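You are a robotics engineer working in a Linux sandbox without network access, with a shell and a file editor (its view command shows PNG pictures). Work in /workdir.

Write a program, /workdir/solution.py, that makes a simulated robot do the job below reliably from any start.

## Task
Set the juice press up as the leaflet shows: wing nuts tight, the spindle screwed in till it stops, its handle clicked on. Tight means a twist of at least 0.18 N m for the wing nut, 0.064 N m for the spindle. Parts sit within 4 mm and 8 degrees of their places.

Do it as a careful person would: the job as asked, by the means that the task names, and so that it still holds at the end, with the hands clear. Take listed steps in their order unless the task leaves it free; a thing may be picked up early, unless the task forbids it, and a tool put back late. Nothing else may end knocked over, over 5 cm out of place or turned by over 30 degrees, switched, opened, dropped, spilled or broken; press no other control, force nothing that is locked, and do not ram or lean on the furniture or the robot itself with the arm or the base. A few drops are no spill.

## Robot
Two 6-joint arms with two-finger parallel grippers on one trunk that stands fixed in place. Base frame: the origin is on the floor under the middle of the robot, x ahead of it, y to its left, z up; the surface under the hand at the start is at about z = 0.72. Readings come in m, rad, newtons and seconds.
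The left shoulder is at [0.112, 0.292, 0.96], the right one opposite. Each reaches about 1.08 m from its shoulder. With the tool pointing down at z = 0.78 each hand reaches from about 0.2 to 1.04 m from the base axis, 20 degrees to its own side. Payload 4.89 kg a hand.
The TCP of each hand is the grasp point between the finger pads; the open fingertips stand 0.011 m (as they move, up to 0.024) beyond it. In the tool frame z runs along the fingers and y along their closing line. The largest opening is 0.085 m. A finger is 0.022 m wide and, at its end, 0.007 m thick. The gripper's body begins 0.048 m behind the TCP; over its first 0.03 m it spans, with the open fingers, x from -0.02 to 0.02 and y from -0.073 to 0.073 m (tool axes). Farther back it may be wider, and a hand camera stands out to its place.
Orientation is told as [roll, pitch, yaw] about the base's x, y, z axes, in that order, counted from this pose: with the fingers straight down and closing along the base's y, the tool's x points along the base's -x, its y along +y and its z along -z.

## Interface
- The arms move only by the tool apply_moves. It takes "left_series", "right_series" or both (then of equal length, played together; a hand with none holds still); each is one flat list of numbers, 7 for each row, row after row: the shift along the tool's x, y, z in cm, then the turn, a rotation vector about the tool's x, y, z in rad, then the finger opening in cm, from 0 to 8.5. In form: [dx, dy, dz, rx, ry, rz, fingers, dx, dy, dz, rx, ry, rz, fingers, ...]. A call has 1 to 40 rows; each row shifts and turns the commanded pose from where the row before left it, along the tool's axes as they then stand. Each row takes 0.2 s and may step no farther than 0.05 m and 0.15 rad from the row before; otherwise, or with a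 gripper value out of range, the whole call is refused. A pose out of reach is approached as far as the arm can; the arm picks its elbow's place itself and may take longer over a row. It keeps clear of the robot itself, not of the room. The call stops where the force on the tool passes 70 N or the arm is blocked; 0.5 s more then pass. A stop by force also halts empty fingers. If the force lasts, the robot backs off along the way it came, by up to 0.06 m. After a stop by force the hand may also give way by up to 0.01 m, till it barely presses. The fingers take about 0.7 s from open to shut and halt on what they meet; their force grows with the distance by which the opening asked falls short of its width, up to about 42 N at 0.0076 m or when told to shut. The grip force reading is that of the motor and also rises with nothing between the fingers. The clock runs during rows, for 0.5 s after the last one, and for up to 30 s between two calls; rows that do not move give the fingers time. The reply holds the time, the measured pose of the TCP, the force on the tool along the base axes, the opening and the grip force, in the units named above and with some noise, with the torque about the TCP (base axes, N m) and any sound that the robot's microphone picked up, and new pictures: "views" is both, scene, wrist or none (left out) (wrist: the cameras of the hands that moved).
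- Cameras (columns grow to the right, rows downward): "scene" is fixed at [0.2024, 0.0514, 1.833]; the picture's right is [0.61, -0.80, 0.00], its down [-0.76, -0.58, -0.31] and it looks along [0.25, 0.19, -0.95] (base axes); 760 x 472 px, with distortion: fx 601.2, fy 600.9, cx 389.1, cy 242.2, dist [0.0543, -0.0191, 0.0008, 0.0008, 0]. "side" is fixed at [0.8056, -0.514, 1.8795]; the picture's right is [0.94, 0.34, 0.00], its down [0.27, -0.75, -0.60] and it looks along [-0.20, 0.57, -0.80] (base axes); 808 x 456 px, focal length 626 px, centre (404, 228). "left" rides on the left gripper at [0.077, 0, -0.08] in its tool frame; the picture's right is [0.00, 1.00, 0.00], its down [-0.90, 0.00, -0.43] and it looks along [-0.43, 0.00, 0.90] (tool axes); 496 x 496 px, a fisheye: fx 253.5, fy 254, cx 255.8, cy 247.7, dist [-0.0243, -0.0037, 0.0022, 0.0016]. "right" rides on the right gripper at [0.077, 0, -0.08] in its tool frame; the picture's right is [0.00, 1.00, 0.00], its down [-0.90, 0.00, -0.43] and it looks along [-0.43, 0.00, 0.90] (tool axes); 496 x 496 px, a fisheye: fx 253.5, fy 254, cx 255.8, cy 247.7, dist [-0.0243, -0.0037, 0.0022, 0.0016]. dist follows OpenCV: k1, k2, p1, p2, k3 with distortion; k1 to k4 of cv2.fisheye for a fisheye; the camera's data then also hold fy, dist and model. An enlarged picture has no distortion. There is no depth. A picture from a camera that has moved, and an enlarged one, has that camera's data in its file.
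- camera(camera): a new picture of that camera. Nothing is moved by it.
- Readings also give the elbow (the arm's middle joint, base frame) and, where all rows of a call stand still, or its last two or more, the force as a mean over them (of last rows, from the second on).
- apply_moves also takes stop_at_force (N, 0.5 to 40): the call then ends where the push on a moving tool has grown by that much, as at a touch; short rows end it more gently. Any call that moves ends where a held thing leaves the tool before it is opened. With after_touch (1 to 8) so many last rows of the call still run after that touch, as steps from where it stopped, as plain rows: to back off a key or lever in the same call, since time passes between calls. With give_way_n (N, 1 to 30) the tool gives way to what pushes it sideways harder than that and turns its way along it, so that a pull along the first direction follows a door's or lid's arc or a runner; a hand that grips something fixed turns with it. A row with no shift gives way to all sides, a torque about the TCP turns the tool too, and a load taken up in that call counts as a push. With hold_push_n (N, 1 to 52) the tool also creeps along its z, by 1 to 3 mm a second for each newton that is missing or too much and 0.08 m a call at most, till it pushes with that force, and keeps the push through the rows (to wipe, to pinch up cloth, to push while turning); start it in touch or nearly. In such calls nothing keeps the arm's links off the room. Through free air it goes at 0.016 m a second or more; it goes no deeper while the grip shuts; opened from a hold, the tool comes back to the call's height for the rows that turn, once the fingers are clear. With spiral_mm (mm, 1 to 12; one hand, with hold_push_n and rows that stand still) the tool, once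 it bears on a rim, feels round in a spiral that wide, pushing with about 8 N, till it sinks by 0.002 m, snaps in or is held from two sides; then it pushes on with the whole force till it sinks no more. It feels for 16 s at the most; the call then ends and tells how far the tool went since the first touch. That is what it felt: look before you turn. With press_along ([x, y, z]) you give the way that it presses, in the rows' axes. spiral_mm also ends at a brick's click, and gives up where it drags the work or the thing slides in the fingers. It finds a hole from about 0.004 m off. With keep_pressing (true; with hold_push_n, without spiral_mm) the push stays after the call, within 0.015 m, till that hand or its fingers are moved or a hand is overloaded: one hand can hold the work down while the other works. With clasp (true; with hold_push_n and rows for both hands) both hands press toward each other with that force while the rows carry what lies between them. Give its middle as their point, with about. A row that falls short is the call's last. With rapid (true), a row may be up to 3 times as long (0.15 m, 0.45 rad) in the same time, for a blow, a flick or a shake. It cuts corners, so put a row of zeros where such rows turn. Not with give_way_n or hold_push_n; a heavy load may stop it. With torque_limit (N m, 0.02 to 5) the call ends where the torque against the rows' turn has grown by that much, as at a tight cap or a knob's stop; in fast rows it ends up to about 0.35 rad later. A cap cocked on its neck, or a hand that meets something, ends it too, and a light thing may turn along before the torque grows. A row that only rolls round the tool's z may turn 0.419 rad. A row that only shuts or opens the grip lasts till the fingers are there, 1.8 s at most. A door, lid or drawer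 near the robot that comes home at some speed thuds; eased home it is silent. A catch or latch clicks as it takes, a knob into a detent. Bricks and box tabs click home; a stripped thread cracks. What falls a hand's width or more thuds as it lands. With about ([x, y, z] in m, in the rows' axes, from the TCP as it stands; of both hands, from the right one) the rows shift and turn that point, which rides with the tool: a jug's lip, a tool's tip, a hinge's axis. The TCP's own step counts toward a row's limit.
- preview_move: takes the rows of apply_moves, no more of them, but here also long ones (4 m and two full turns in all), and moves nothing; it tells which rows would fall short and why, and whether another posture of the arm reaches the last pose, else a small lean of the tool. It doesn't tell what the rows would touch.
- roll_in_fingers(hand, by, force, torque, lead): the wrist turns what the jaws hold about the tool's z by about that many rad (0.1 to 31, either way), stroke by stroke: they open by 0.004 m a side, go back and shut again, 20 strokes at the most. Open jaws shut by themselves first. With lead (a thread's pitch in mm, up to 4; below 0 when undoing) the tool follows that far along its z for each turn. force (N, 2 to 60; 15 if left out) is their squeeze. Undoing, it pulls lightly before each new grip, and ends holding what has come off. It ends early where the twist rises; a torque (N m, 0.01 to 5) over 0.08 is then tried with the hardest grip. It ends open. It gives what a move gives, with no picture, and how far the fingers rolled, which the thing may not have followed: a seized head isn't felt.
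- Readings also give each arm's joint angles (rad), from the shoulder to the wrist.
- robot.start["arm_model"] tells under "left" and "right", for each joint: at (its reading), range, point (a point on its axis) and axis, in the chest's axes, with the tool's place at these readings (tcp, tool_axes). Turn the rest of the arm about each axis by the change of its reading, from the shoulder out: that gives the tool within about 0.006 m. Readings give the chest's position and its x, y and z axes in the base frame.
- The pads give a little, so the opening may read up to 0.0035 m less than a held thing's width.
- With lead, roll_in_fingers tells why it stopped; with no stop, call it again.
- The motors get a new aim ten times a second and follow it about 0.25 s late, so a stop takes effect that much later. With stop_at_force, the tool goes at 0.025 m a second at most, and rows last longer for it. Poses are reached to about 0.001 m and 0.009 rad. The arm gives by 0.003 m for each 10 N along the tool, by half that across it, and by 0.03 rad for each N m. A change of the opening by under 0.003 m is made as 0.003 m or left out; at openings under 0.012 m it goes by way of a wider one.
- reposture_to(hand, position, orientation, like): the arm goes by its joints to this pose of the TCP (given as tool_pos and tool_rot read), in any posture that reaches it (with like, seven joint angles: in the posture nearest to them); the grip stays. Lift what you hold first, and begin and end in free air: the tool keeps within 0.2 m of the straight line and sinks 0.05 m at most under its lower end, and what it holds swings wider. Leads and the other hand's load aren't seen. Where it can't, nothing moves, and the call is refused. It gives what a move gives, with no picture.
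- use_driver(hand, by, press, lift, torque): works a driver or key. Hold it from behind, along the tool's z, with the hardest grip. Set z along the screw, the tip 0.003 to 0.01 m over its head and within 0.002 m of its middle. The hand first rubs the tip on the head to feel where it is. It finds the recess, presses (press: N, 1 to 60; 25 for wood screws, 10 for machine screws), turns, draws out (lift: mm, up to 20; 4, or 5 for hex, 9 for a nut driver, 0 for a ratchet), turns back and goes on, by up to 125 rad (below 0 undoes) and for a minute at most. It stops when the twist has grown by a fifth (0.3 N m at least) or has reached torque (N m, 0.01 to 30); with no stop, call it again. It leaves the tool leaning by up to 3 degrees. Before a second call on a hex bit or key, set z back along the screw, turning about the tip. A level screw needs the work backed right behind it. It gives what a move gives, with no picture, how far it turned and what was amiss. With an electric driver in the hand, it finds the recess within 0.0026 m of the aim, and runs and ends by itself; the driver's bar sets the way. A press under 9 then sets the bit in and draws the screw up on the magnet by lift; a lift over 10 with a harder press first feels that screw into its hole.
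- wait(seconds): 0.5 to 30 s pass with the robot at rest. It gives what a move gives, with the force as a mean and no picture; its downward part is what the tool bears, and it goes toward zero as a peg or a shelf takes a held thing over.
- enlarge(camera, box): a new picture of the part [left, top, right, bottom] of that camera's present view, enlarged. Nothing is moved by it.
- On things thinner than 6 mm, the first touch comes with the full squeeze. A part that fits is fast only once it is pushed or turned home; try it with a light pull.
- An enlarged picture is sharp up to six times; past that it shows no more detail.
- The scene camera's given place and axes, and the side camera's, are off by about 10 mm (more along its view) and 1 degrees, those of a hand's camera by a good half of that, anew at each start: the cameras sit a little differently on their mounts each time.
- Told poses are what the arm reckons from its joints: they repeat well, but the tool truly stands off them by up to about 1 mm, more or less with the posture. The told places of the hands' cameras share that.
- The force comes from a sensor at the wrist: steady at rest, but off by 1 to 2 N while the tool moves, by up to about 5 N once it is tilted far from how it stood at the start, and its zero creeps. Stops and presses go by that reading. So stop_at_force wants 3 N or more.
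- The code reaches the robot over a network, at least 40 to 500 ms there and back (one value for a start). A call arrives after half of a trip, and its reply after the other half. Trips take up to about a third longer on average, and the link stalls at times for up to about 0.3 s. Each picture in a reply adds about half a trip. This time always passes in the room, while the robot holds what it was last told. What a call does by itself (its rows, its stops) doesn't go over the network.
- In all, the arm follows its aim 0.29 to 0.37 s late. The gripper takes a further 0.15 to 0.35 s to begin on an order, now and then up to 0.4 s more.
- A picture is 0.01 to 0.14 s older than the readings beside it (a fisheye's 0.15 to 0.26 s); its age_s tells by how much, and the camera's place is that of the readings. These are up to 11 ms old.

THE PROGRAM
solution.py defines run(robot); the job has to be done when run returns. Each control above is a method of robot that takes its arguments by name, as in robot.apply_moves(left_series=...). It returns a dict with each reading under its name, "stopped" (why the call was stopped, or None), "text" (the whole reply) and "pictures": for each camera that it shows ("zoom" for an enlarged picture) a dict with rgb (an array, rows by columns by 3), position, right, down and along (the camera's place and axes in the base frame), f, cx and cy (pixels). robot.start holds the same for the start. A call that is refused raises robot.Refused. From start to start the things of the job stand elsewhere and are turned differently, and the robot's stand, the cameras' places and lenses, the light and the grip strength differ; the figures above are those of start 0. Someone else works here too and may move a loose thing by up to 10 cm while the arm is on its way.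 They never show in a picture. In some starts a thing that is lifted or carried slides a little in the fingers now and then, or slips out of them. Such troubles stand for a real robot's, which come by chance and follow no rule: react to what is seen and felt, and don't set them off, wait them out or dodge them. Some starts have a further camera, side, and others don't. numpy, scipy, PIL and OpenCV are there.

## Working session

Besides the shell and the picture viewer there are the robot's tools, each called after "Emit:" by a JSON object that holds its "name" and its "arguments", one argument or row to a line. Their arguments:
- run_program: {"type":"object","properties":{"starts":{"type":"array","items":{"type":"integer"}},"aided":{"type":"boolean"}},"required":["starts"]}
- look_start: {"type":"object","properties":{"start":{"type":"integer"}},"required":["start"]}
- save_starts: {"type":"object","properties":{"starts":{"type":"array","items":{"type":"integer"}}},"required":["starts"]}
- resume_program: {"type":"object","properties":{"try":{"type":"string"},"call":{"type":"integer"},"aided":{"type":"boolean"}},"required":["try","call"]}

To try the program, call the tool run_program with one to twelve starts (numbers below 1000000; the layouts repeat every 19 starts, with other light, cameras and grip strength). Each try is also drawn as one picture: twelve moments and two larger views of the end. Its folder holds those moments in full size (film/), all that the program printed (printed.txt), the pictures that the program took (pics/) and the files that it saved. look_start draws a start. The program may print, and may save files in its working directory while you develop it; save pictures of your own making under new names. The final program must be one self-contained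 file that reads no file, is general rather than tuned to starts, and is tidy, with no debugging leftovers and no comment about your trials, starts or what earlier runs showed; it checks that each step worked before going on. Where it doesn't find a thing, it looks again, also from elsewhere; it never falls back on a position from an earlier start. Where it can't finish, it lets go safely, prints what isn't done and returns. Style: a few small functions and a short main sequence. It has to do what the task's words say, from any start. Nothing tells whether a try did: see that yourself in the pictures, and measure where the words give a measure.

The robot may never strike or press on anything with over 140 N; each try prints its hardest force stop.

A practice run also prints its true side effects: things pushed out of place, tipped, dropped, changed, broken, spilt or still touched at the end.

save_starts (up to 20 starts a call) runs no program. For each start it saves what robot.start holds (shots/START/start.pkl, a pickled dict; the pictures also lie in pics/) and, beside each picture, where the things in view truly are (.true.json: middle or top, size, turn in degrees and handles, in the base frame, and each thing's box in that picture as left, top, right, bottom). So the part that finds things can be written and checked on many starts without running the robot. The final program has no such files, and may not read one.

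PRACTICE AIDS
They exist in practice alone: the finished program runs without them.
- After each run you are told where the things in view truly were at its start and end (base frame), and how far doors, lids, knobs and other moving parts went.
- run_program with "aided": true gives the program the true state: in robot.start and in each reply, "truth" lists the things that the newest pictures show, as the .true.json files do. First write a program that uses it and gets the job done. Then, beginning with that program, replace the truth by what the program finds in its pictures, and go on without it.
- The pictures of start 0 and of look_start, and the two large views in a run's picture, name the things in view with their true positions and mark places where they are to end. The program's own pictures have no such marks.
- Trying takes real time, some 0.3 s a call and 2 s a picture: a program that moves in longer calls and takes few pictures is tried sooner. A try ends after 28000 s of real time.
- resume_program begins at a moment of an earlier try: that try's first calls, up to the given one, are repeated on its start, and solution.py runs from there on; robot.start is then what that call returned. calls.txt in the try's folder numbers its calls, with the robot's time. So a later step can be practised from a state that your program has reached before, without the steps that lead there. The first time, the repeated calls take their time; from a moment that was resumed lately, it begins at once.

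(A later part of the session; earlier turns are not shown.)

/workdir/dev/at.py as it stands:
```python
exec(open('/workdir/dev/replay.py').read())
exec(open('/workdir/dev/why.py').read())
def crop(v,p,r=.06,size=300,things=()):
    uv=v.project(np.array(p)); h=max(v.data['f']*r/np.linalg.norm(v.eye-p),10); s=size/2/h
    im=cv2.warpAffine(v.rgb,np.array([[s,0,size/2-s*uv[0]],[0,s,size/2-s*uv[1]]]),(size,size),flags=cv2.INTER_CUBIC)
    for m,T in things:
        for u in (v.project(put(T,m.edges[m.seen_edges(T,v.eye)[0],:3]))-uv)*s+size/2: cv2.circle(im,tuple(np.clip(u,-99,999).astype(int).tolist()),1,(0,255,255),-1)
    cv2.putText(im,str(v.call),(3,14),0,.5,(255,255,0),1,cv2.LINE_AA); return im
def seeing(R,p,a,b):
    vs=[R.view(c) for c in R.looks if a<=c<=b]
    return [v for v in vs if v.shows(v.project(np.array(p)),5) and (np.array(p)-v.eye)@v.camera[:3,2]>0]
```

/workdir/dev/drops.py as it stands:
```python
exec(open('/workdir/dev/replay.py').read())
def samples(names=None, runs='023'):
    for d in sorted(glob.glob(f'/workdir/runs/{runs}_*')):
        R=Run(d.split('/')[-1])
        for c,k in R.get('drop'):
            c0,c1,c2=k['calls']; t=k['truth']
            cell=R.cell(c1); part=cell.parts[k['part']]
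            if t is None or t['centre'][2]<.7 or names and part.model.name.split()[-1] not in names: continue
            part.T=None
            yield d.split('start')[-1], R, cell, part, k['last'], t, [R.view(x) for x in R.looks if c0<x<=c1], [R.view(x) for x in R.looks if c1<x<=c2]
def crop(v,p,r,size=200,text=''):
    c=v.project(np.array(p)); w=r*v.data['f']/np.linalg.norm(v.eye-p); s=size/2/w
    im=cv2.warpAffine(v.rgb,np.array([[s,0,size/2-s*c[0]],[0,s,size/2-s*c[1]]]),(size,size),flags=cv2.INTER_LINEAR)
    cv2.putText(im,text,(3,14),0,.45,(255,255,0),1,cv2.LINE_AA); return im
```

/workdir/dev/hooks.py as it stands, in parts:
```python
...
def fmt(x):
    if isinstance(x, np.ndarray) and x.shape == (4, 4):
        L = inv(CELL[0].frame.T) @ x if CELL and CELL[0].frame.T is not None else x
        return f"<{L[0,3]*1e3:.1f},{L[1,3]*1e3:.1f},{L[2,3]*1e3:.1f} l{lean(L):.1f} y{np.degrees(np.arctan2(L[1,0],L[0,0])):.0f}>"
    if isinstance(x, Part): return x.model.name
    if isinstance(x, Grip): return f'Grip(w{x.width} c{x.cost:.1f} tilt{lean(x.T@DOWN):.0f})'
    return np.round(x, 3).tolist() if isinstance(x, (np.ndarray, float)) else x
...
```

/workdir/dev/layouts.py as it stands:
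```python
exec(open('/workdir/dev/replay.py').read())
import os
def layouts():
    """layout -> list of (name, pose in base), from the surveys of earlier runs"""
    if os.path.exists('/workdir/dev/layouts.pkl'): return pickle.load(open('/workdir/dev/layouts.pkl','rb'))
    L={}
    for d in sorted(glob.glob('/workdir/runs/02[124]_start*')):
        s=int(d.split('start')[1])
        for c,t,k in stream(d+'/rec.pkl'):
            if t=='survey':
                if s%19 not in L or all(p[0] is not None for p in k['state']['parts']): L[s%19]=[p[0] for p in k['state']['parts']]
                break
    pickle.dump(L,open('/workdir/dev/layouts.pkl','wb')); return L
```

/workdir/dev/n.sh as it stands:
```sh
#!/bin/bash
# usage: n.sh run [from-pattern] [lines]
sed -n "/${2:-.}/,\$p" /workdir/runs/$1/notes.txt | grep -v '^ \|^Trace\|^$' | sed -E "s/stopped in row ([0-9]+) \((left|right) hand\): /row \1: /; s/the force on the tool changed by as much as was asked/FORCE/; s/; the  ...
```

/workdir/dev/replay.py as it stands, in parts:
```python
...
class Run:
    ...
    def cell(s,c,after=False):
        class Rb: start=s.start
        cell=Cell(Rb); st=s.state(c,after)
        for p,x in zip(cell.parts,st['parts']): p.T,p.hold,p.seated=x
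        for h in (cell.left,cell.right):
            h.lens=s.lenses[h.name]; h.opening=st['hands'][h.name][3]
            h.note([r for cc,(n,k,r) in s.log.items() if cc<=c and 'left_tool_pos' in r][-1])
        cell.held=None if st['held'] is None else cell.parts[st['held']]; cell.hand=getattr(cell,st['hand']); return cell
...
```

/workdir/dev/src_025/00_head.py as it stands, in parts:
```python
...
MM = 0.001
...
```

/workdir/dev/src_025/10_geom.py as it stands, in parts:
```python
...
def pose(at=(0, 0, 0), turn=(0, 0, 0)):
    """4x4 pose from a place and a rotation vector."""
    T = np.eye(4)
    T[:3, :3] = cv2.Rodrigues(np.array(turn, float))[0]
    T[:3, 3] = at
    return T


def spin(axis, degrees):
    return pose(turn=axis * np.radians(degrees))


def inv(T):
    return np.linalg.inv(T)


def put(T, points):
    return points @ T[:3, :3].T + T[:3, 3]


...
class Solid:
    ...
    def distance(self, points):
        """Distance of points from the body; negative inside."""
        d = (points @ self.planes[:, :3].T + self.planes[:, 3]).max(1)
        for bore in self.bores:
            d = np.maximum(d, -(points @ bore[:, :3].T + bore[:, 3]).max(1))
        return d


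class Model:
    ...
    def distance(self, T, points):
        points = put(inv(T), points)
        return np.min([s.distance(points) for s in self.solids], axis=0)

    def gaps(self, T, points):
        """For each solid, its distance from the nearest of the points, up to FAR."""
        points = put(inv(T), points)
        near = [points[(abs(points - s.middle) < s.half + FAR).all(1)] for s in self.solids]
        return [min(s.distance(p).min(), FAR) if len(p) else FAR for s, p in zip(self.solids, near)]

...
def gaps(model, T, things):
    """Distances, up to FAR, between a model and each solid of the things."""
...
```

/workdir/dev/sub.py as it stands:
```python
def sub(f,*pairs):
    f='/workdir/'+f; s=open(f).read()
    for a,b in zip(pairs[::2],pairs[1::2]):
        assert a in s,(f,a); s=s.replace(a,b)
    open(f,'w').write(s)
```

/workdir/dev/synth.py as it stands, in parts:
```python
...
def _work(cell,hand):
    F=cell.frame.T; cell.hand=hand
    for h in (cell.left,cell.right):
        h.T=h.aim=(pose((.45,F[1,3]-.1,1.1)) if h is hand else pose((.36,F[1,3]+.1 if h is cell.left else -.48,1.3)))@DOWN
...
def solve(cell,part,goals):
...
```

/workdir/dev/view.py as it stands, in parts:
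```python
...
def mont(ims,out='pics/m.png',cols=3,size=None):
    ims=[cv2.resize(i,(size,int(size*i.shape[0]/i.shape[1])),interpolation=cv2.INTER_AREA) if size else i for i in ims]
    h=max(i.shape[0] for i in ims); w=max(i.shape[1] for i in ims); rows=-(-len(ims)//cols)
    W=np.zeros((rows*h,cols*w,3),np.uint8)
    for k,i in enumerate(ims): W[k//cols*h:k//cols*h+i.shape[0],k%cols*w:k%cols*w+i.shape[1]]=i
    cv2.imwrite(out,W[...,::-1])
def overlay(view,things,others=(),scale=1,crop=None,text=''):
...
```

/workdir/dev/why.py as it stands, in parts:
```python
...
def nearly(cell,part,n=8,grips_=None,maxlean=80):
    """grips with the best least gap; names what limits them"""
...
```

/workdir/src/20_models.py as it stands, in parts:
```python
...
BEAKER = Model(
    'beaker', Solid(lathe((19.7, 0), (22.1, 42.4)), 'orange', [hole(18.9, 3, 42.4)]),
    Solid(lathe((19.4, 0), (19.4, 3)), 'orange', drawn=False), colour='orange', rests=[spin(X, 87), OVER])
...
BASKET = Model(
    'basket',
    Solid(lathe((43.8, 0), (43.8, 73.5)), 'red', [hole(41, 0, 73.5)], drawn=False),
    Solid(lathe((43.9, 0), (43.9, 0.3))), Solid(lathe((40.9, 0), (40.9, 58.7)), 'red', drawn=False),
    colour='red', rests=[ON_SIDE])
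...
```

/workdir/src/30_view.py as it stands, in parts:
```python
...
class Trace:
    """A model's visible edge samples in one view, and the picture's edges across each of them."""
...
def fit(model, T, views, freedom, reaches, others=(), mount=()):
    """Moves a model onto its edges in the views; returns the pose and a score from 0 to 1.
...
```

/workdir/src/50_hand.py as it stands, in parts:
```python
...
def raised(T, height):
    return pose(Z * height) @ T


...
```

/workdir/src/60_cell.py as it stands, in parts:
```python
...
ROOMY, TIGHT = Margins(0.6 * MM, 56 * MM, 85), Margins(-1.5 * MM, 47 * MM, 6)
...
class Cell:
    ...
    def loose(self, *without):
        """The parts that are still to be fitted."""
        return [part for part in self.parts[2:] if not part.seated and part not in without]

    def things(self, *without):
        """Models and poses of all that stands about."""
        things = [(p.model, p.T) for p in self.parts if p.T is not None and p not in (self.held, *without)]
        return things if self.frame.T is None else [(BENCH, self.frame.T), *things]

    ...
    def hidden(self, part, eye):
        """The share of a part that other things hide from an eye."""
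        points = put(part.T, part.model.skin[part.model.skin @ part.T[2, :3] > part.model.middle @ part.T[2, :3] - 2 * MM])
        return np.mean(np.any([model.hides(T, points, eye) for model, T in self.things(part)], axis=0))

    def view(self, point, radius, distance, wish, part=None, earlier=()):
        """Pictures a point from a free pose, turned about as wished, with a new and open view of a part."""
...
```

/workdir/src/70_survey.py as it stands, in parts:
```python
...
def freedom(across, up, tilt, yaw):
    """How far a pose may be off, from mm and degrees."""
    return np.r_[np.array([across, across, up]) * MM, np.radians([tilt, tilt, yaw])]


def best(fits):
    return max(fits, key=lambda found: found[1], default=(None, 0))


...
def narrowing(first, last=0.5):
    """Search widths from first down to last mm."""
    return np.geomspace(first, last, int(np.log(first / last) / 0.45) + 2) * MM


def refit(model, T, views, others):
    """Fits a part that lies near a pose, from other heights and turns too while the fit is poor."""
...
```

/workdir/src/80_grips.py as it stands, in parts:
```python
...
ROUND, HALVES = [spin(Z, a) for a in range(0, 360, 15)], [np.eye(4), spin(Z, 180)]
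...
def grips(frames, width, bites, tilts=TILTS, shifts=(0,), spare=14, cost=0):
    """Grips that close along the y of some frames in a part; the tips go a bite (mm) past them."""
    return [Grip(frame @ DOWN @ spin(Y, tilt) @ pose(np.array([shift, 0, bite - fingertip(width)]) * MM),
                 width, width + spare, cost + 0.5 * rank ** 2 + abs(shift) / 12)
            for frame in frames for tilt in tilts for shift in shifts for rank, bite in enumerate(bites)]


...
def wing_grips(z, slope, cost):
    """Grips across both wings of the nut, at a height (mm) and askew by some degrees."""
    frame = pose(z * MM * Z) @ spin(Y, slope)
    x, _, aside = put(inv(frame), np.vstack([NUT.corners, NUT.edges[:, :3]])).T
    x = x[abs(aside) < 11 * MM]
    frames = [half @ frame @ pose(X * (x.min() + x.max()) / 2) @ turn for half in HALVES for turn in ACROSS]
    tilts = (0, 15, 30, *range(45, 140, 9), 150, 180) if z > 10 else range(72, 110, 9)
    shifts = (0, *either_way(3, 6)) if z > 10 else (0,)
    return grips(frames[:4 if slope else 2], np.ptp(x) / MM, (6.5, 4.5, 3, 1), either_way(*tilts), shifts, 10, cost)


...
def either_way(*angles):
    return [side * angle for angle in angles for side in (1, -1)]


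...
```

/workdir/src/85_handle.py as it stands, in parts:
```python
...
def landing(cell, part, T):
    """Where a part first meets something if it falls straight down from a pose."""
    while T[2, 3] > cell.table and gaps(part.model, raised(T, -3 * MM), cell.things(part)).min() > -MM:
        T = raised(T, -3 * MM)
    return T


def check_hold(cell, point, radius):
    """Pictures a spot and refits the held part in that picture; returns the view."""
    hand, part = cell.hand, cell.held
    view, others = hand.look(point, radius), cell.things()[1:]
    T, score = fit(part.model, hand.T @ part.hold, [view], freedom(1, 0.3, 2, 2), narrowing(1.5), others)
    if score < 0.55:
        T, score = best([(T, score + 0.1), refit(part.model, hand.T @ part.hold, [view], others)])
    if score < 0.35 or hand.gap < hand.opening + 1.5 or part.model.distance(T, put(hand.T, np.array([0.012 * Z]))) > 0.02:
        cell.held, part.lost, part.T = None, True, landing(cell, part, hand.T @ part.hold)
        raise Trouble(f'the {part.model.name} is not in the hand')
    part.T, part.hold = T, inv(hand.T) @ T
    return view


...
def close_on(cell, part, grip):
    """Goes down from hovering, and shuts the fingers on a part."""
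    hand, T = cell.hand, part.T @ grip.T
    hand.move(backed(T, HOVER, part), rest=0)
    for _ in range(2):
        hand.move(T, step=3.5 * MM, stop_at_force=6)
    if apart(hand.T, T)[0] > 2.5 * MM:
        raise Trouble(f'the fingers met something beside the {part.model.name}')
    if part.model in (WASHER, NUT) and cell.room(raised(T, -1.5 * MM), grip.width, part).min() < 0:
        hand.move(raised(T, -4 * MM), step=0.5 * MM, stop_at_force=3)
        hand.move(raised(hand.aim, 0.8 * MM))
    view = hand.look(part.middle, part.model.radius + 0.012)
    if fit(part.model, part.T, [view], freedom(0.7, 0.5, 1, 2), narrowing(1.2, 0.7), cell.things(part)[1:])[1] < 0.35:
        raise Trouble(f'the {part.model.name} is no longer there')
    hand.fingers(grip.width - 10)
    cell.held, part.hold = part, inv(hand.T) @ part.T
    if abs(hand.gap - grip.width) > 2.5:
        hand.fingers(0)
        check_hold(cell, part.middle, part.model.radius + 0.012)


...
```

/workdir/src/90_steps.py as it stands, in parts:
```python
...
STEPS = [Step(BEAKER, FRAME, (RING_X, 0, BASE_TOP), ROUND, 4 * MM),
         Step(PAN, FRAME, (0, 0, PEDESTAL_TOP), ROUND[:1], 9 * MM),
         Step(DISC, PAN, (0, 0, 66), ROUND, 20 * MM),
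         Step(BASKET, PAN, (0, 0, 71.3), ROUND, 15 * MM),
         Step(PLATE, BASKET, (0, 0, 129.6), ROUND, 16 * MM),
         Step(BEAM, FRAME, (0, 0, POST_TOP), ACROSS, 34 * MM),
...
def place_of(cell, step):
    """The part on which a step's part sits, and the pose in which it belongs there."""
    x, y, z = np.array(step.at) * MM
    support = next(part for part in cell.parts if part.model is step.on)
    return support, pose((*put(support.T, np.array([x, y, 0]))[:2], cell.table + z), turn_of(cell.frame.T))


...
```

Emit:
{"name": "run_program", "arguments": {
  "starts": [18,37,56,75]
}}

```text
start 18: the program ran to its end; ended at 432 s after 164 calls; force stops 0; side effects: none; picture: runs/027_start18/film.png
truly, at the start (base frame, m): juice beaker middle [0.434, 0.304, 0.741], turned 15.0 degrees; juice pan middle [0.663, 0.475, 0.732], turned -123.0 degrees; drain disc middle [0.365, 0.121, 0.725], turned 123.0 degrees; press basket middle [0.352, 0.547, 0.757], turned 143.0 degrees; pressing plate middle [0.487, 0.434, 0.736], turned 161.0 degrees; cross beam middle [0.786, -0.045, 0.744], turned 7.0 degrees; washer middle [0.495, 0.082, 0.738], turned -90.0 degrees; washer middle [0.495, 0.017, 0.738], turned -90.0 degrees; wing nut middle [0.6, -0.084, 0.729], turned 165.0 degrees; wing nut middle [0.536, 0.151, 0.73], turned 88.0 degrees; spindle middle [0.585, -0.043, 0.784], turned -90.0 degrees; press handle middle [0.349, 0.003, 0.729], turned 142.0 degrees; cone sieve middle [0.57, -0.164, 0.76], turned 89.0 degrees; parts board middle [0.617, 0.022, 0.74], turned -90.0 degrees; auger middle [0.49, -0.214, 0.76], turned -96.0 degrees
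truly, at the end (base frame, m): juice beaker middle [0.434, 0.304, 0.741], turned 15.0 degrees; juice pan middle [0.663, 0.475, 0.732], turned -123.0 degrees; drain disc middle [0.365, 0.121, 0.725], turned 123.0 degrees; press basket middle [0.352, 0.547, 0.757], turned 143.0 degrees; pressing plate middle [0.487, 0.434, 0.736], turned 161.0 degrees; cross beam middle [0.786, -0.046, 0.744], turned 8.0 degrees; washer middle [0.495, 0.082, 0.738], turned -90.0 degrees; washer middle [0.495, 0.017, 0.738], turned -90.0 degrees; wing nut middle [0.601, -0.085, 0.728], turned 161.0 degrees; wing nut middle [0.536, 0.151, 0.73], turned 88.0 degrees; spindle middle [0.585, -0.043, 0.784], turned -35.0 degrees; press handle middle [0.349, 0.003, 0.729], turned 142.0 degrees; cone sieve middle [0.57, -0.164, 0.76], turned 89.0 degrees; parts board middle [0.617, 0.022, 0.74], turned -90.0 degrees; mill seal middle [0.66, -0.14, 0.76], turned -13.0 degrees; brass collar middle [0.645, -0.195, 0.76], turned -124.0 degrees

start 37: the program ran to its end; ended at 416 s after 192 calls; force stops 0; side effects: none; picture: runs/027_start37/film.png
truly, at the start (base frame, m): juice beaker middle [0.434, 0.304, 0.741], turned 15.0 degrees; juice pan middle [0.663, 0.475, 0.732], turned -123.0 degrees; drain disc middle [0.365, 0.121, 0.725], turned 123.0 degrees; press basket middle [0.352, 0.547, 0.757], turned 143.0 degrees; pressing plate middle [0.487, 0.434, 0.736], turned 161.0 degrees; cross beam middle [0.786, -0.045, 0.744], turned 7.0 degrees; washer middle [0.495, 0.082, 0.738], turned -90.0 degrees; washer middle [0.495, 0.017, 0.738], turned -90.0 degrees; wing nut middle [0.6, -0.084, 0.729], turned 165.0 degrees; wing nut middle [0.536, 0.151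, 0.73], turned 88.0 degrees; spindle middle [0.585, -0.043, 0.784], turned -90.0 degrees; press handle middle [0.349, 0.003, 0.729], turned 142.0 degrees; parts board middle [0.617, 0.022, 0.74], turned -90.0 degrees; cone sieve middle [0.57, -0.164, 0.76], turned 89.0 degrees; mill seal middle [0.66, -0.14, 0.76], turned -13.0 degrees; brass collar middle [0.645, -0.195, 0.76], turned -124.0 degrees
truly, at the end (base frame, m): juice beaker middle [0.434, 0.304, 0.741], turned 15.0 degrees; juice pan middle [0.663, 0.475, 0.732], turned -123.0 degrees; drain disc middle [0.365, 0.121, 0.725], turned 123.0 degrees; press basket middle [0.352, 0.547, 0.757], turned 143.0 degrees; pressing plate middle [0.487, 0.434, 0.736], turned 161.0 degrees; cross beam middle [0.786, -0.046, 0.744], turned 8.0 degrees; washer middle [0.495, 0.082, 0.738], turned -90.0 degrees; washer middle [0.495, 0.017, 0.738], turned -90.0 degrees; wing nut middle [0.601, -0.083, 0.729], turned 157.0 degrees; wing nut middle [0.536, 0.151, 0.73], turned 88.0 degrees; spindle middle [0.585, -0.044, 0.784], turned -37.0 degrees; press handle middle [0.349, 0.003, 0.729], turned 142.0 degrees; parts board middle [0.617, 0.022, 0.74], turned -90.0 degrees; cone sieve middle [0.57, -0.164, 0.76], turned 89.0 degrees; mill seal middle [0.66, -0.14, 0.76], turned -13.0 degrees; brass collar middle [0.645, -0.195, 0.76], turned -124.0 degrees

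start 56: the program ran to its end; ended at 263 s after 121 calls; force stops 0; side effects: none; picture: runs/027_start56/film.png
truly, at the start (base frame, m): juice beaker middle [0.434, 0.304, 0.741], turned 15.0 degrees; juice pan middle [0.663, 0.475, 0.732], turned -123.0 degrees; drain disc middle [0.365, 0.121, 0.725], turned 123.0 degrees; press basket middle [0.352, 0.547, 0.757], turned 143.0 degrees; pressing plate middle [0.487, 0.434, 0.736], turned 161.0 degrees; cross beam middle [0.786, -0.045, 0.744], turned 7.0 degrees; washer middle [0.495, 0.082, 0.738], turned -90.0 degrees; washer middle [0.495, 0.017, 0.738], turned -90.0 degrees; wing nut middle [0.6, -0.084, 0.729], turned 165.0 degrees; wing nut middle [0.536, 0.151, 0.73], turned 88.0 degrees; spindle middle [0.585, -0.043, 0.784], turned -90.0 degrees; press handle middle [0.349, 0.003, 0.729], turned 142.0 degrees; parts board middle [0.617, 0.022, 0.74], turned -90.0 degrees; cone sieve middle [0.57, -0.164, 0.76], turned 89.0 degrees
truly, at the end (base frame, m): juice beaker middle [0.434, 0.304, 0.741], turned 15.0 degrees; juice pan middle [0.663, 0.475, 0.732], turned -123.0 degrees; drain disc middle [0.365, 0.121, 0.725], turned 123.0 degrees; press basket middle [0.352, 0.547, 0.757], turned 143.0 degrees; pressing plate middle [0.487, 0.434, 0.736], turned 161.0 degrees; cross beam middle [0.786, -0.046, 0.744], turned 8.0 degrees; washer middle [0.495, 0.083, 0.738], turned -90.0 degrees; washer middle [0.495, 0.018, 0.738], turned -90.0 degrees; wing nut middle [0.605, -0.085, 0.73], turned 104.0 degrees; wing nut middle [0.536, 0.151, 0.73], turned 88.0 degrees; spindle middle [0.584, -0.042, 0.784], turned -82.0 degrees; press handle middle [0.349, 0.003, 0.729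], turned 142.0 degrees; parts board middle [0.618, 0.023, 0.74], turned -90.0 degrees; mill seal middle [0.66, -0.14, 0.76], turned -13.0 degrees; cone sieve middle [0.57, -0.164, 0.76], turned 89.0 degrees; brass collar middle [0.645, -0.195, 0.76], turned -124.0 degrees

start 75: the program ran to its end; ended at 434 s after 179 calls; force stops 0; side effects: none; picture: runs/027_start75/film.png
truly, at the start (base frame, m): juice beaker middle [0.434, 0.304, 0.741], turned 15.0 degrees; juice pan middle [0.663, 0.475, 0.732], turned -123.0 degrees; drain disc middle [0.365, 0.121, 0.725], turned 123.0 degrees; press basket middle [0.352, 0.547, 0.757], turned 143.0 degrees; pressing plate middle [0.487, 0.434, 0.736], turned 161.0 degrees; cross beam middle [0.786, -0.045, 0.744], turned 7.0 degrees; washer middle [0.495, 0.082, 0.738], turned -90.0 degrees; washer middle [0.495, 0.017, 0.738], turned -90.0 degrees; wing nut middle [0.6, -0.084, 0.729], turned 165.0 degrees; wing nut middle [0.536, 0.151, 0.73], turned 88.0 degrees; spindle middle [0.585, -0.043, 0.784], turned -90.0 degrees; press handle middle [0.349, 0.003, 0.729], turned 142.0 degrees; cone sieve middle [0.57, -0.164, 0.76], turned 89.0 degrees; parts board middle [0.617, 0.022, 0.74], turned -90.0 degrees; auger middle [0.49, -0.214, 0.76], turned -96.0 degrees; mill seal middle [0.66, -0.14, 0.76], turned -13.0 degrees
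truly, at the end (base frame, m): juice beaker middle [0.434, 0.304, 0.741], turned 15.0 degrees; juice pan middle [0.663, 0.475, 0.732], turned -123.0 degrees; drain disc middle [0.365, 0.121, 0.725], turned 123.0 degrees; press basket middle [0.352, 0.547, 0.757], turned 143.0 degrees; pressing plate middle [0.487, 0.434, 0.736], turned 161.0 degrees; cross beam middle [0.786, -0.046, 0.744], turned 7.0 degrees; washer middle [0.495, 0.082, 0.738], turned -90.0 degrees; washer middle [0.495, 0.017, 0.738], turned -90.0 degrees; wing nut middle [0.601, -0.084, 0.729], turned 161.0 degrees; wing nut middle [0.536, 0.151, 0.73], turned 88.0 degrees; spindle middle [0.585, -0.044, 0.784], turned -30.0 degrees; press handle middle [0.349, 0.003, 0.729], turned 142.0 degrees; cone sieve middle [0.57, -0.164, 0.76], turned 89.0 degrees; parts board middle [0.617, 0.022, 0.74], turned -90.0 degrees; mill seal middle [0.66, -0.14, 0.76], turned -13.0 degrees; brass collar middle [0.645, -0.195, 0.76], turned -124.0 degrees
```

```bash
cd /workdir; for s in 18 37 56 75; do echo == $s; grep -h "RESULT\|approach Grip\|close_on\|Trace" runs/027_start$s/notes.txt | sed -E 's/^\[([0-9]+) [0-9]+s\] */\1 /; s/(w[0-9]+\.[0-9])[0-9]*/\1/; s/approach (Grip[^)]*\)) <[^>]*> [0-9.]*/\1/; s/ F \[.*//' | awk '/RESULT/{print p " " $0; p=""; next}{sub(/^[0-9]+ /,""); p=p " " $0}' | cut -c1-190; done
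```

```text
== 18
 Grip(w37.6 c2.0 tilt99) lean 15 close_on TROUBLE the wing nut is no longer there 39 RESULT shallow <-28.0,-355.6,9.9 l84.9 y166> FAILED the wing nut is no longer there
 Grip(w35.3 c0.5 tilt90) lean 9 close_on TROUBLE the wing nut is no longer there 55 RESULT in-gap <-28.0,-355.6,9.4 l84.5 y166> FAILED the wing nut is no longer there
 62 RESULT end <-27.8,-354.8,8.8 l83.1 y165> no grip
 Grip(w28 c0.0 tilt35) lean 35 close_on gap 26.8 82 RESULT spindle True
 Grip(w37.6 c2.0 tilt90) lean 5 close_on gap 38.0 102 RESULT shallow <-28.2,-354.9,9.5 l84.6 y165> HELD
 Grip(w34.0 c0.0 tilt82) lean 3 close_on gap 34.8 123 RESULT in-gap <-28.6,-355.5,9.0 l83.3 y165> HELD
 Grip(w12 c6.2 tilt78) lean 14 close_on TROUBLE the wing nut is not in the hand 141 RESULT end <-29.0,-355.4,9.6 l84.7 y164> FAILED the wing nut is not in the hand
 Grip(w28 c0.0 tilt55) lean 29 close_on gap 27.6 164 RESULT spindle back True
== 37
 Grip(w34.2 c0.5 tilt90) lean 6 close_on gap 34.3 43 RESULT in-gap <-27.4,-355.7,8.7 l84.7 y165> HELD
 Grip(w12 c6.2 tilt79) lean 25 close_on gap 12.5 66 RESULT end <-28.4,-354.8,9.0 l84.4 y161> HELD
 Grip(w37.6 c4.5 tilt99) lean 14 close_on gap 38.0 89 RESULT shallow <-28.9,-354.5,9.2 l85.4 y158> HELD
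 Grip(w28 c0.0 tilt35) lean 35 close_on gap 27.3 113 RESULT spindle True
 Grip(w34.0 c0.0 tilt82) lean 3 close_on gap 34.3 131 RESULT in-gap <-28.6,-354.2,9.8 l84.5 y158> HELD
 Grip(w12 c6.2 tilt78) lean 14 close_on gap 12.5 152 RESULT end <-28.6,-354.9,8.7 l84.5 y158> HELD
 Grip(w37.6 c2.2 tilt90) lean 4 close_on TROUBLE the wing nut is no longer there 169 RESULT shallow <-28.7,-354.8,10.1 l87.2 y156> FAILED the wing nut is no longer there
 Grip(w28 c0.0 tilt70) lean 15 close_on gap 27.6 192 RESULT spindle back True
== 56
 Grip(w37.6 c2.0 tilt99) lean 15 close_on TROUBLE the wing nut is no longer there 39 RESULT shallow <-27.9,-355.7,8.6 l84.2 y165> FAILED the wing nut is no longer there
 Grip(w34.2 c0.5 tilt90) lean 6 close_on gap 34.9 61 RESULT in-gap <-28.0,-355.7,8.9 l84.4 y165> HELD
 69 RESULT end <-28.1,-355.1,8.3 l83.8 y161> no grip
 Grip(w28 c0.0 tilt35) lean 35 close_on gap 27.6 86 RESULT spindle <-28.1,-355.1,8.3 l83.8 y161> FAILED the spindle slid in the fingers
 Grip(w37.6 c4.5 tilt99) lean 15 close_on gap 25.6 110 RESULT shallow <-28.0,-355.5,8.1 l84.6 y161> FAILED the wing nut slid in the fingers
 117 RESULT in-gap <-30.7,-349.0,8.3 l79.7 y103> no grip
 121 RESULT end <-30.7,-348.8,8.4 l78.4 y103> no grip
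 121 RESULT spindle back False
== 75
 Grip(w34.2 c0.5 tilt90) lean 7 close_on gap 34.8 47 RESULT in-gap <-28.1,-355.5,8.7 l84.6 y165> HELD
 55 RESULT end <-28.4,-355.0,8.9 l83.8 y161> no grip
 Grip(w37.6 c4.5 tilt99) lean 15 close_on gap 38.0 74 RESULT shallow <-28.5,-355.2,9.0 l84.5 y161> HELD
 Grip(w28 c0.0 tilt35) lean 35 close_on gap 26.8 98 RESULT spindle True
 Grip(w34.0 c0.0 tilt82) lean 4 close_on gap 34.4 118 RESULT in-gap <-28.5,-355.8,8.8 l85.5 y161> HELD
 Grip(w12 c6.2 tilt78) lean 14 close_on gap 12.3 139 RESULT end <-28.2,-355.9,8.6 l83.4 y161> HELD
 Grip(w37.6 c2.2 tilt90) lean 5 close_on TROUBLE the wing nut is no longer there 156 RESULT shallow <-28.3,-355.9,9.6 l86.6 y161> FAILED the wing nut is no longer there
 Grip(w28 c0.0 tilt70) lean 14 close_on gap 26.8 179 RESULT spindle back True
```

```bash
cd /workdir; export OMP_NUM_THREADS=1 OPENBLAS_NUM_THREADS=1; grep -h -B3 "spindle slid" runs/027_start56/notes.txt runs/026_start79/notes.txt | grep "hold\|close_on" | cut -c1-170; grep -h -B5 "slid in the f" runs/026_start7[69]/notes.txt runs/027_start56/notes.txt| grep "hold" | cut -c1-170; cat > /tmp/c.py <<'EOF'
exec(open('/workdir/dev/at.py').read())
ims=[]
for name in ['027_start18','027_start37','027_start56','027_start75','026_start79']:
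    R=Run(name)
    for l in open(R.d+'/notes.txt'):
        if 'close_on TROUBLE' in l:
            c=int(l[1:].split()[0]); v=R.view(c); cell=R.cell(c); pt=R.looks[c]['point']; part=min((p for p in cell.loose() if p.T is not None),key=lambda p:np.linalg.norm(p.middle-pt))
            T,s=fit(part.model, part.T, [v], freedom(0.7, 0.5, 1, 2), narrowing(1.2, 0.7), cell.things(part)[1:])
            print(name,c,part.model.name,round(s,2),R.fmt(part.T),R.fmt(T),len(Trace(part.model,T,v,MM,cell.things(part)[1:]).edges))
            ims.append(crop(v,part.middle,part.model.radius+.012,300,[(part.model,part.T)]))
mont(ims,cols=4,size=300)
EOF
python /tmp/c.py
```

```text
[83 191s]  hold <-41.2,-305.5,35.3 l0.8 y8> moved [6.7, -0.1, 10.4] [0.6, -0.0, -0.5] 0.756 gap 26.7 F [-1.6, 0.9, 0.0]
[742 1852s]   hold <-39.4,-305.0,39.4 l0.7 y-0> moved [0.6, -0.6, 8.0] [-0.7, -0.2, -0.3] 0.752 gap 26.7 F [-0.2, 0.3, -1.3]
[151 331s]   hold <-246.0,59.0,17.9 l3.7 y-3> moved [-0.2, 4.6, 2.1] [-3.4, 1.0, -1.2] 0.688 gap 4.0 F [0.2, 0.2, -4.5]
[223 550s]   hold <-285.7,165.8,6.8 l5.1 y-2> moved [0.0, 4.9, 12.1] [-4.6, -2.3, 0.3] 0.698 gap 3.6 F [-0.9, -0.1, -3.3]
[742 1852s]   hold <-39.4,-305.0,39.4 l0.7 y-0> moved [0.6, -0.6, 8.0] [-0.7, -0.2, -0.3] 0.752 gap 26.7 F [-0.2, 0.3, -1.3]
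[83 191s]  hold <-41.2,-305.5,35.3 l0.8 y8> moved [6.7, -0.1, 10.4] [0.6, -0.0, -0.5] 0.756 gap 26.7 F [-1.6, 0.9, 0.0]
[105 233s]  hold <-25.1,-354.9,9.2 l86.9 y153> moved [1.5, 4.4, 0.1] [22.4, -0.8, 13.8] 0.685 gap 25.6 F [0.3, 0.4, 3.2]
[107 236s] hold <-22.8,-353.9,32.2 l115.7 y159> moved [-0.2, -1.7, 1.0] [10.3, -29.3, -18.3] 0.245 gap 17.2 F [-0.2, 0.3, -0.7]
027_start18 39 wing nut 0.12 <-28.1,-355.4,9.2 l84.6 y165> <-28.3,-355.4,9.2 l84.5 y165> 96
027_start18 55 wing nut 0.31 <-28.0,-355.6,9.4 l84.4 y165> <-28.3,-355.1,9.6 l84.6 y165> 100
027_start18 141 wing nut 0.51 <-29.2,-355.3,9.7 l85.1 y164> <-28.0,-356.1,9.9 l85.0 y164> 20
027_start37 169 wing nut 0.05 <-28.3,-354.6,9.7 l85.1 y157> <-28.2,-354.6,9.7 l85.0 y157> 96
027_start56 39 wing nut 0.13 <-27.9,-355.7,8.6 l84.2 y165> <-28.1,-355.2,8.8 l84.1 y165> 96
027_start75 156 wing nut 0.31 <-28.2,-355.8,9.7 l85.9 y161> <-28.1,-355.6,9.7 l85.8 y161> 100
026_start79 240 basket 0.01 <-292.7,161.9,0.7 l0.0 y-2> <-292.8,162.0,0.7 l0.0 y-2> 140
```

View /workdir/pics/m.png

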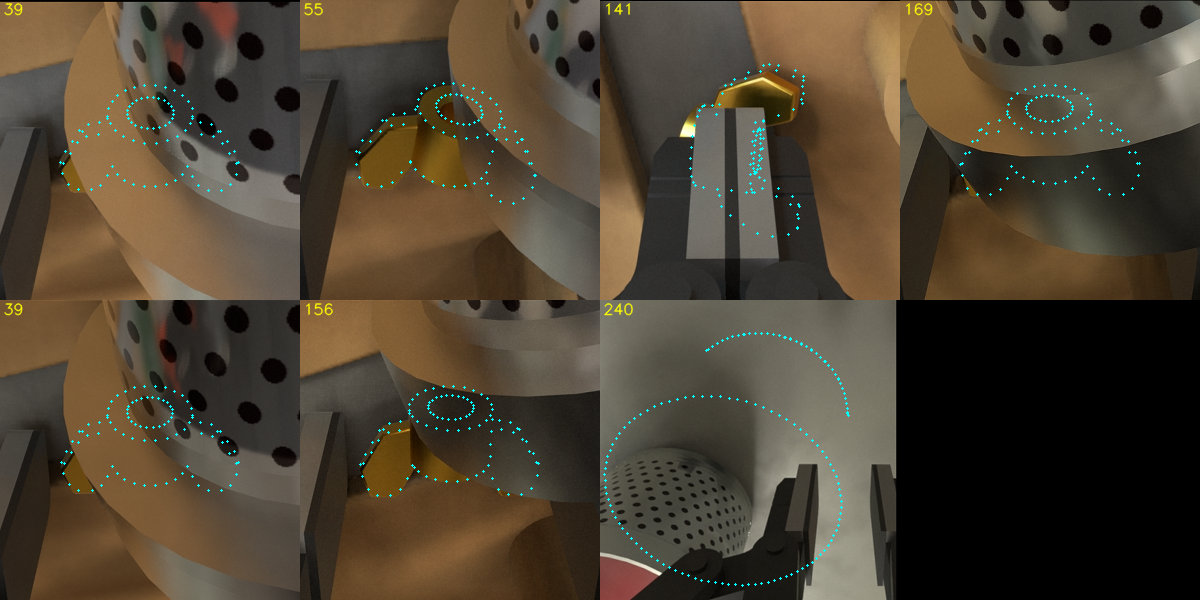

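```bash
cd /workdir; export OMP_NUM_THREADS=1 OPENBLAS_NUM_THREADS=1; cat > /tmp/e.py <<'EOF'
exec(open('/workdir/dev/sub.py').read())
sub('src/80_grips.py', "(6.5, 4.5, 3, 1), either_way(*tilts)", "(6.5, 4.5, 3), either_way(*tilts)")
sub('src/85_handle.py', '''    T, score = fit(part.model, hand.T @ part.hold, [view], freedom(1, 0.3, 2, 2), narrowing(1.5), others)
    if score < 0.55:
        T, score = best([(T, score + 0.1), refit(part.model, hand.T @ part.hold, [view], others)])
    if score < 0.35 or hand.gap < hand.opening + 1.5 or part.model.distance(T, put(hand.T, np.array([0.012 * Z]))) > 0.02:
        cell.held, part.lost, part.T = None, True, landing(cell, part, hand.T @ part.hold)
''', '''    part.T = hand.T @ part.hold
    shown = 1 - cell.hidden(part, view.eye)
    T, score = fit(part.model, part.T, [view], freedom(1, 0.3, 2, 2), narrowing(1.5), others)
    if score < 0.55 * shown:
        T, score = best([(T, score + 0.1), refit(part.model, part.T, [view], others)])
    off_pads = part.model.distance(T, put(hand.T, np.array([0.012 * Z]))) > 0.02
    if score < 0.35 * shown or hand.gap < hand.opening + 1.5 or off_pads:
        cell.held, part.lost, part.T = None, True, landing(cell, part, part.T)
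''', '''    if fit(part.model, part.T, [view], freedom(0.7, 0.5, 1, 2), narrowing(1.2, 0.7), cell.things(part)[1:])[1] < 0.35:
''', '''    score = fit(part.model, part.T, [view], freedom(0.7, 0.5, 1, 2), narrowing(1.2, 0.7), cell.things(part)[1:])[1]
    if score < 0.35 * (1 - cell.hidden(part, view.eye)):
''')
EOF
python /tmp/e.py; python dev/build.py; cat > /tmp/c.py <<'EOF'
import sys; sys.argv=sys.argv[:1]
exec(open('/workdir/dev/synth.py').read())
for name,c in [('026_start75',484),('026_start75',514),('025_start56',435),('027_start56',117),('027_start37',169)]:
    R=Run(name); cell=R.cell(c,True); part=cell.parts[10] if abs(put(inv(R.F),cell.parts[10].middle)[1]+.355)<.03 else cell.parts[11]
    step=STEPS[9]; goals=[(0,raised(place_of(cell,step)[1],step.rise)@u) for u in step.turns]; t=time.time()
    if name[:3]=='027':
        for s in STEPS[:6]:
            p=next(p for p in cell.loose() if p.model is s.model); p.T=R.F@pose(np.array(s.at)*MM)@s.turns[0]; p.seated=True
    print(name,c,R.fmt(part.T),solve(cell,part,goals),round(time.time()-t),flush=True)
EOF
python /tmp/c.py
```

```text
1760 lines
026_start75 484 <-28.4,-355.5,8.8 l83.8 y165> l:spindle>84(w28 35/49) l:nut>90(w34.08878626672124 3/9) direct(w37.6) 104
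026_start75 514 <-19.0,-355.8,8.9 l90.6 y-160> l:spindle>84(w28 35/49) l:nut>90(w12 25/35) direct(w37.6) 109
025_start56 435 <-20.8,-355.3,8.5 l83.6 y-166> l:nut>90(w12 43/46) direct(w37.6) 85
027_start56 117 <-30.7,-349.0,8.3 l79.7 y103> l:spindle>84(w28 35/49) l:nut>90(w12 18/45) direct(w37.6) 137
027_start37 169 <-28.3,-354.6,9.7 l85.1 y157> direct(w12) 1
```

```bash
cd /workdir; export OMP_NUM_THREADS=1 OPENBLAS_NUM_THREADS=1; W=150 dev/n.sh 026_start71 "put_aside False" 16; cat > /tmp/c.py <<'EOF'
exec(open('/workdir/dev/at.py').read())
ims=[]
R=Run('026_start71'); cell=R.cell(121,True); b=cell.parts[4]
for c in [c for c in R.looks if 104<c<=125]: ims.append(overlay(R.view(c),[(BASKET,b.T)],text=str(c)))
R=Run('026_start73'); cell=R.cell(47,True); b=cell.parts[6]
for c in [c for c in R.looks if 42<c<=47]: ims.append(overlay(R.view(c),[(BEAKER,b.T)],text='73 '+str(c)))
mont(ims[-16:],cols=4,size=310)
EOF
python /tmp/c.py
```

```text
[121 274s]   put_aside False basket <134.7,-120.7,84.5 l70.7 y89>
[125 284s]    find cross beam <100.1,-199.0,17.6 l0.5 y103> 0.725
[128 291s]    approach Grip(w28 c0.0 tilt12) <99.9,-198.9,17.9 l0.2 y103> 0.757 lean 12
[133 300s]    close_on gap 28.1 F [0.6,0.0,0.3] off [-0.2,-0.4,-0.6]
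[135 303s]    hold <99.5,-198.4,38.8 l0.2 y103> moved [-0.1,0.3,-0.3] [-0.1,-0.3,-0.0] 0.711 gap 28.1 F [1.3,0.0,-3.4]
[137 309s]     hold <-270.0,19.8,20.2 l0.3 y90> moved [-0.3,-0.0,0.1] [0.2,-0.1,-0.1] 0.632 gap 28.1 F [0.9,-0.2,-2.3]
[137 309s]    carry <-270.0,20.0,1.0 l0.0 y90> 0.632 lean 12
[139 313s]       ! {stop_at_force: 8} row 6: FORCE[] F [0.8,0.2,-2.3] M [-0.03,0.1,0.02]
[139 313s]    lower <-269.5,19.5,0.6 l0.3 y90> gap 28.1 F [0.8,0.2,-2.3]
[141 319s]    release gap 35.5 F [0.8,-0.4,-1.0]
[141 319s]   put_aside True cross beam <-269.5,19.5,0.6 l0.3 y90>
[226 456s]     search TROUBLE the basket was not found
[304 588s]     search TROUBLE the basket was not found
[322 619s]  take_stock <-7.6,-240.7,-0.5 l0.0 y-0> cpu 26s
[394 763s]     search TROUBLE the basket was not found
[464 877s]     search TROUBLE the basket was not found
```

View /workdir/pics/m.png

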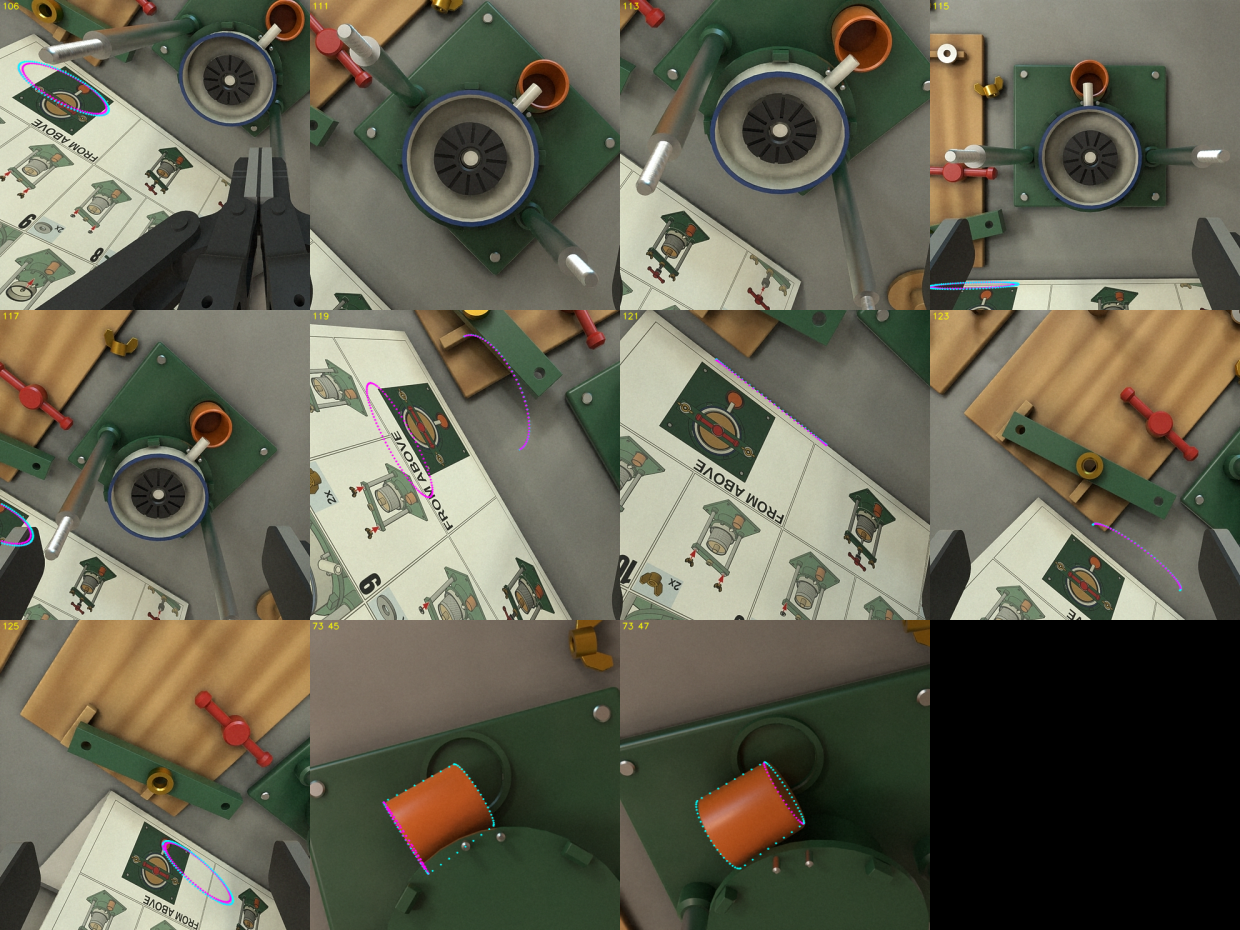

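```bash
cd /workdir; export OMP_NUM_THREADS=1 OPENBLAS_NUM_THREADS=1; cat > /tmp/c.py <<'EOF'
exec(open('/workdir/dev/at.py').read())
R=Run('026_start71'); p=np.array([.29,.476,.764]); vs=seeing(R,p,141,304); print([v.call for v in vs])
ims=[crop(v,p,.09,250) for v in vs[:10]]
exec(open('/workdir/dev/drops.py').read().split('def crop')[0].split('\n',1)[1])
for s,R,cell,part,last,t,wide,close in samples(['basket']):
    print(s,t['tilt'],t['centre'],len(close))
    if t['tilt']>30: ims+=[crop(v,t['centre'],.09,250) for v in (close or wide)[:2]]
mont(ims[:20],cols=5,size=250)
EOF
python /tmp/c.py; python dev/evaldrops.py basket | tail; python /tmp/c.py >/dev/null
```

```text
[158, 180, 182, 188, 190, 192, 194, 232, 258, 260, 266, 268, 270, 272]
0 180 [0.326, 0.35, 0.757] 2
2 0 [0.511, 0.204, 0.757] 2
24 0 [0.396, 0.292, 0.757] 2
25 0 [0.375, 0.163, 0.757] 2
27 8 [0.68, 0.218, 0.825] 2
3 0 [0.418, 0.317, 0.757] 2
7 10 [0.493, 0.243, 0.765] 2
9 90 [0.422, 0.242, 0.764] 2
24 basket tilt 0 wrong rank [0] [0.72 0.52] e [4. 7.] sc 0.57
basket 0.77/0.67 0.67/0.68 0.60/0.69 0.69/0.64 0.80/0.78
{'far': 2, 'ok': 5, 'wrong': 1} cpu 65
```

View /workdir/pics/m.png

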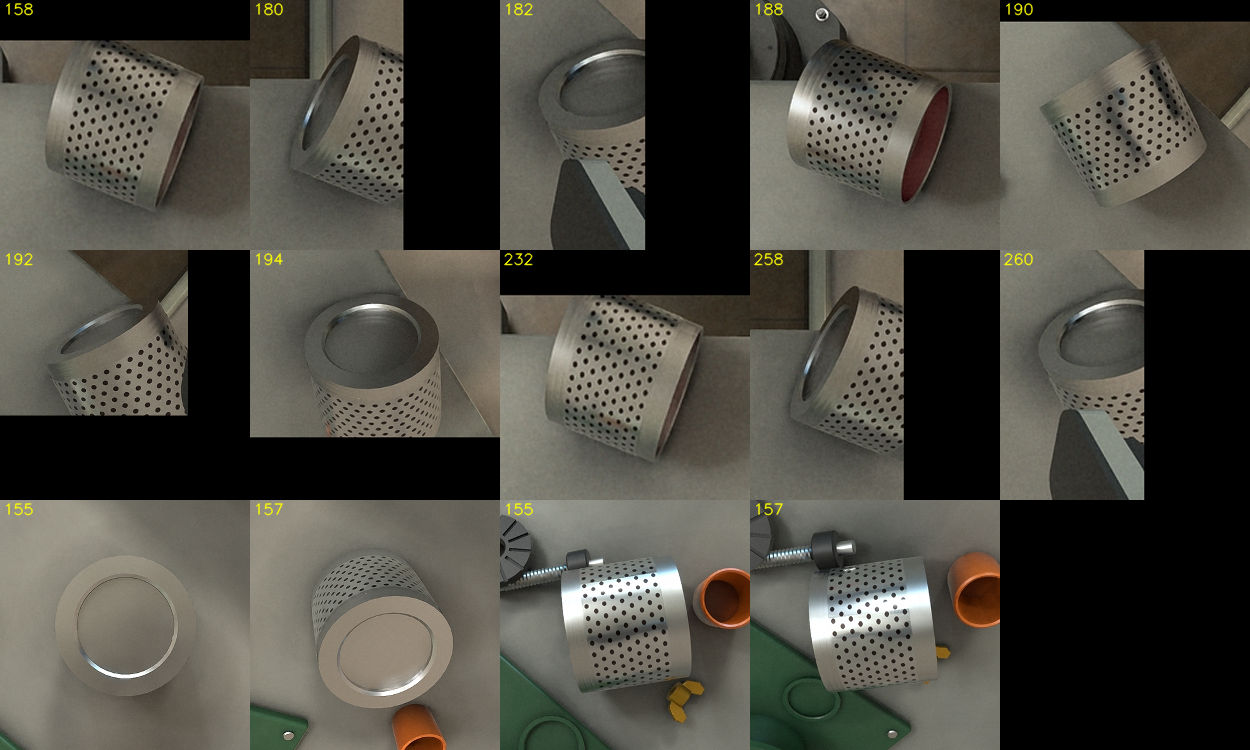

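```bash
cd /workdir; export OMP_NUM_THREADS=1 OPENBLAS_NUM_THREADS=1; cat > /tmp/c.py <<'EOF'
import sys; sys.argv=sys.argv[:1]
exec(open('/workdir/dev/synth.py').read())
R=Run('026_start76'); cell=R.cell(708,True); part=cell.parts[9]; print(R.F[:3,3])
for h in (cell.left,cell.right):
    _work(cell,h); cell.margins=TIGHT; print(h.name,*nearly(cell,part,4),sep='\n')
R=Run('026_start73'); cell=R.cell(51,True); part=cell.parts[6]; _work(cell,cell.left); print(R.fmt(part.T))
print(*nearly(cell,part,3),sep='\n')
frames=[turn@pose(21.2*MM*Z)@spin(X,a)@half for turn in ROUND for a in (90,) for half in HALVES]
print(*nearly(cell,part,3,grips(frames,42.4,(0,-6),(0,),(0,),10)),sep='\n')
print([ (h,round(gaps(part.model, raised(part.T, h * MM), cell.things(part)).min()*1e3,1)) for h in (0,7,14,20,30,40)])
EOF
python /tmp/c.py
```

```text
[0.58 0.26 0.72]
left
w15.4 c6.5 lean25/25 bench#3@0:-2.5 bench#3@4:-1.9 bench#3@20:2.1
w15.4 c6.5 lean25/25 bench#3@0:-2.5 bench#3@4:-1.9 bench#3@20:2.1
w15.4 c6.5 lean42/42 bench#0@0:-3.4 bench#3@4:-2.2 self:4.6
w15.4 c6.5 lean42/42 bench#0@0:-3.4 bench#0@4:-0.5 bench#3@20:4.0
right
w15.4 c6.5 lean0/0 self:4.4 bench#0@0:6.6 bench#0@4:10.9
w15.4 c6.5 lean0/0 self:4.4 bench#0@0:6.6 bench#0@4:10.9
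w9.5 c4.5 lean0/0 self:3.8 bench#0@0:6.6 bench#0@4:10.5
w9.5 c4.5 lean0/0 self:3.8 bench#0@0:6.6 bench#0@4:10.5
<-80.3,2.1,34.8 l82.2 y17>
w43 c0.5 lean31/70 frame#2@0:-2.7 frame#2@4:-2.7 frame>h1@0:-1.5
w43 c0.5 lean31/70 frame#2@0:-2.7 frame#2@4:-2.7 frame>h0@0:-1.5
w43 c0.5 lean38/55 frame#1@4:-2.8 frame#2@0:-2.7 frame>h1@4:-2.3
w42.4 c0.5 lean45/90 self:4.4 frame>h1@4:8.9 frame>h1@0:10.4
w42.4 c0.5 lean31/90 self:4.4 frame>h1@4:7.5 frame#2@0:7.7
w42.4 c0.0 lean45/90 self:4.4 frame>h1@4:7.7 frame#2@0:8.2
[(0, np.float64(-0.3)), (7, np.float64(-2.5)), (14, np.float64(-2.6)), (20, np.float64(-2.7)), (30, np.float64(-2.7)), (40, np.float64(-0.8))]
```

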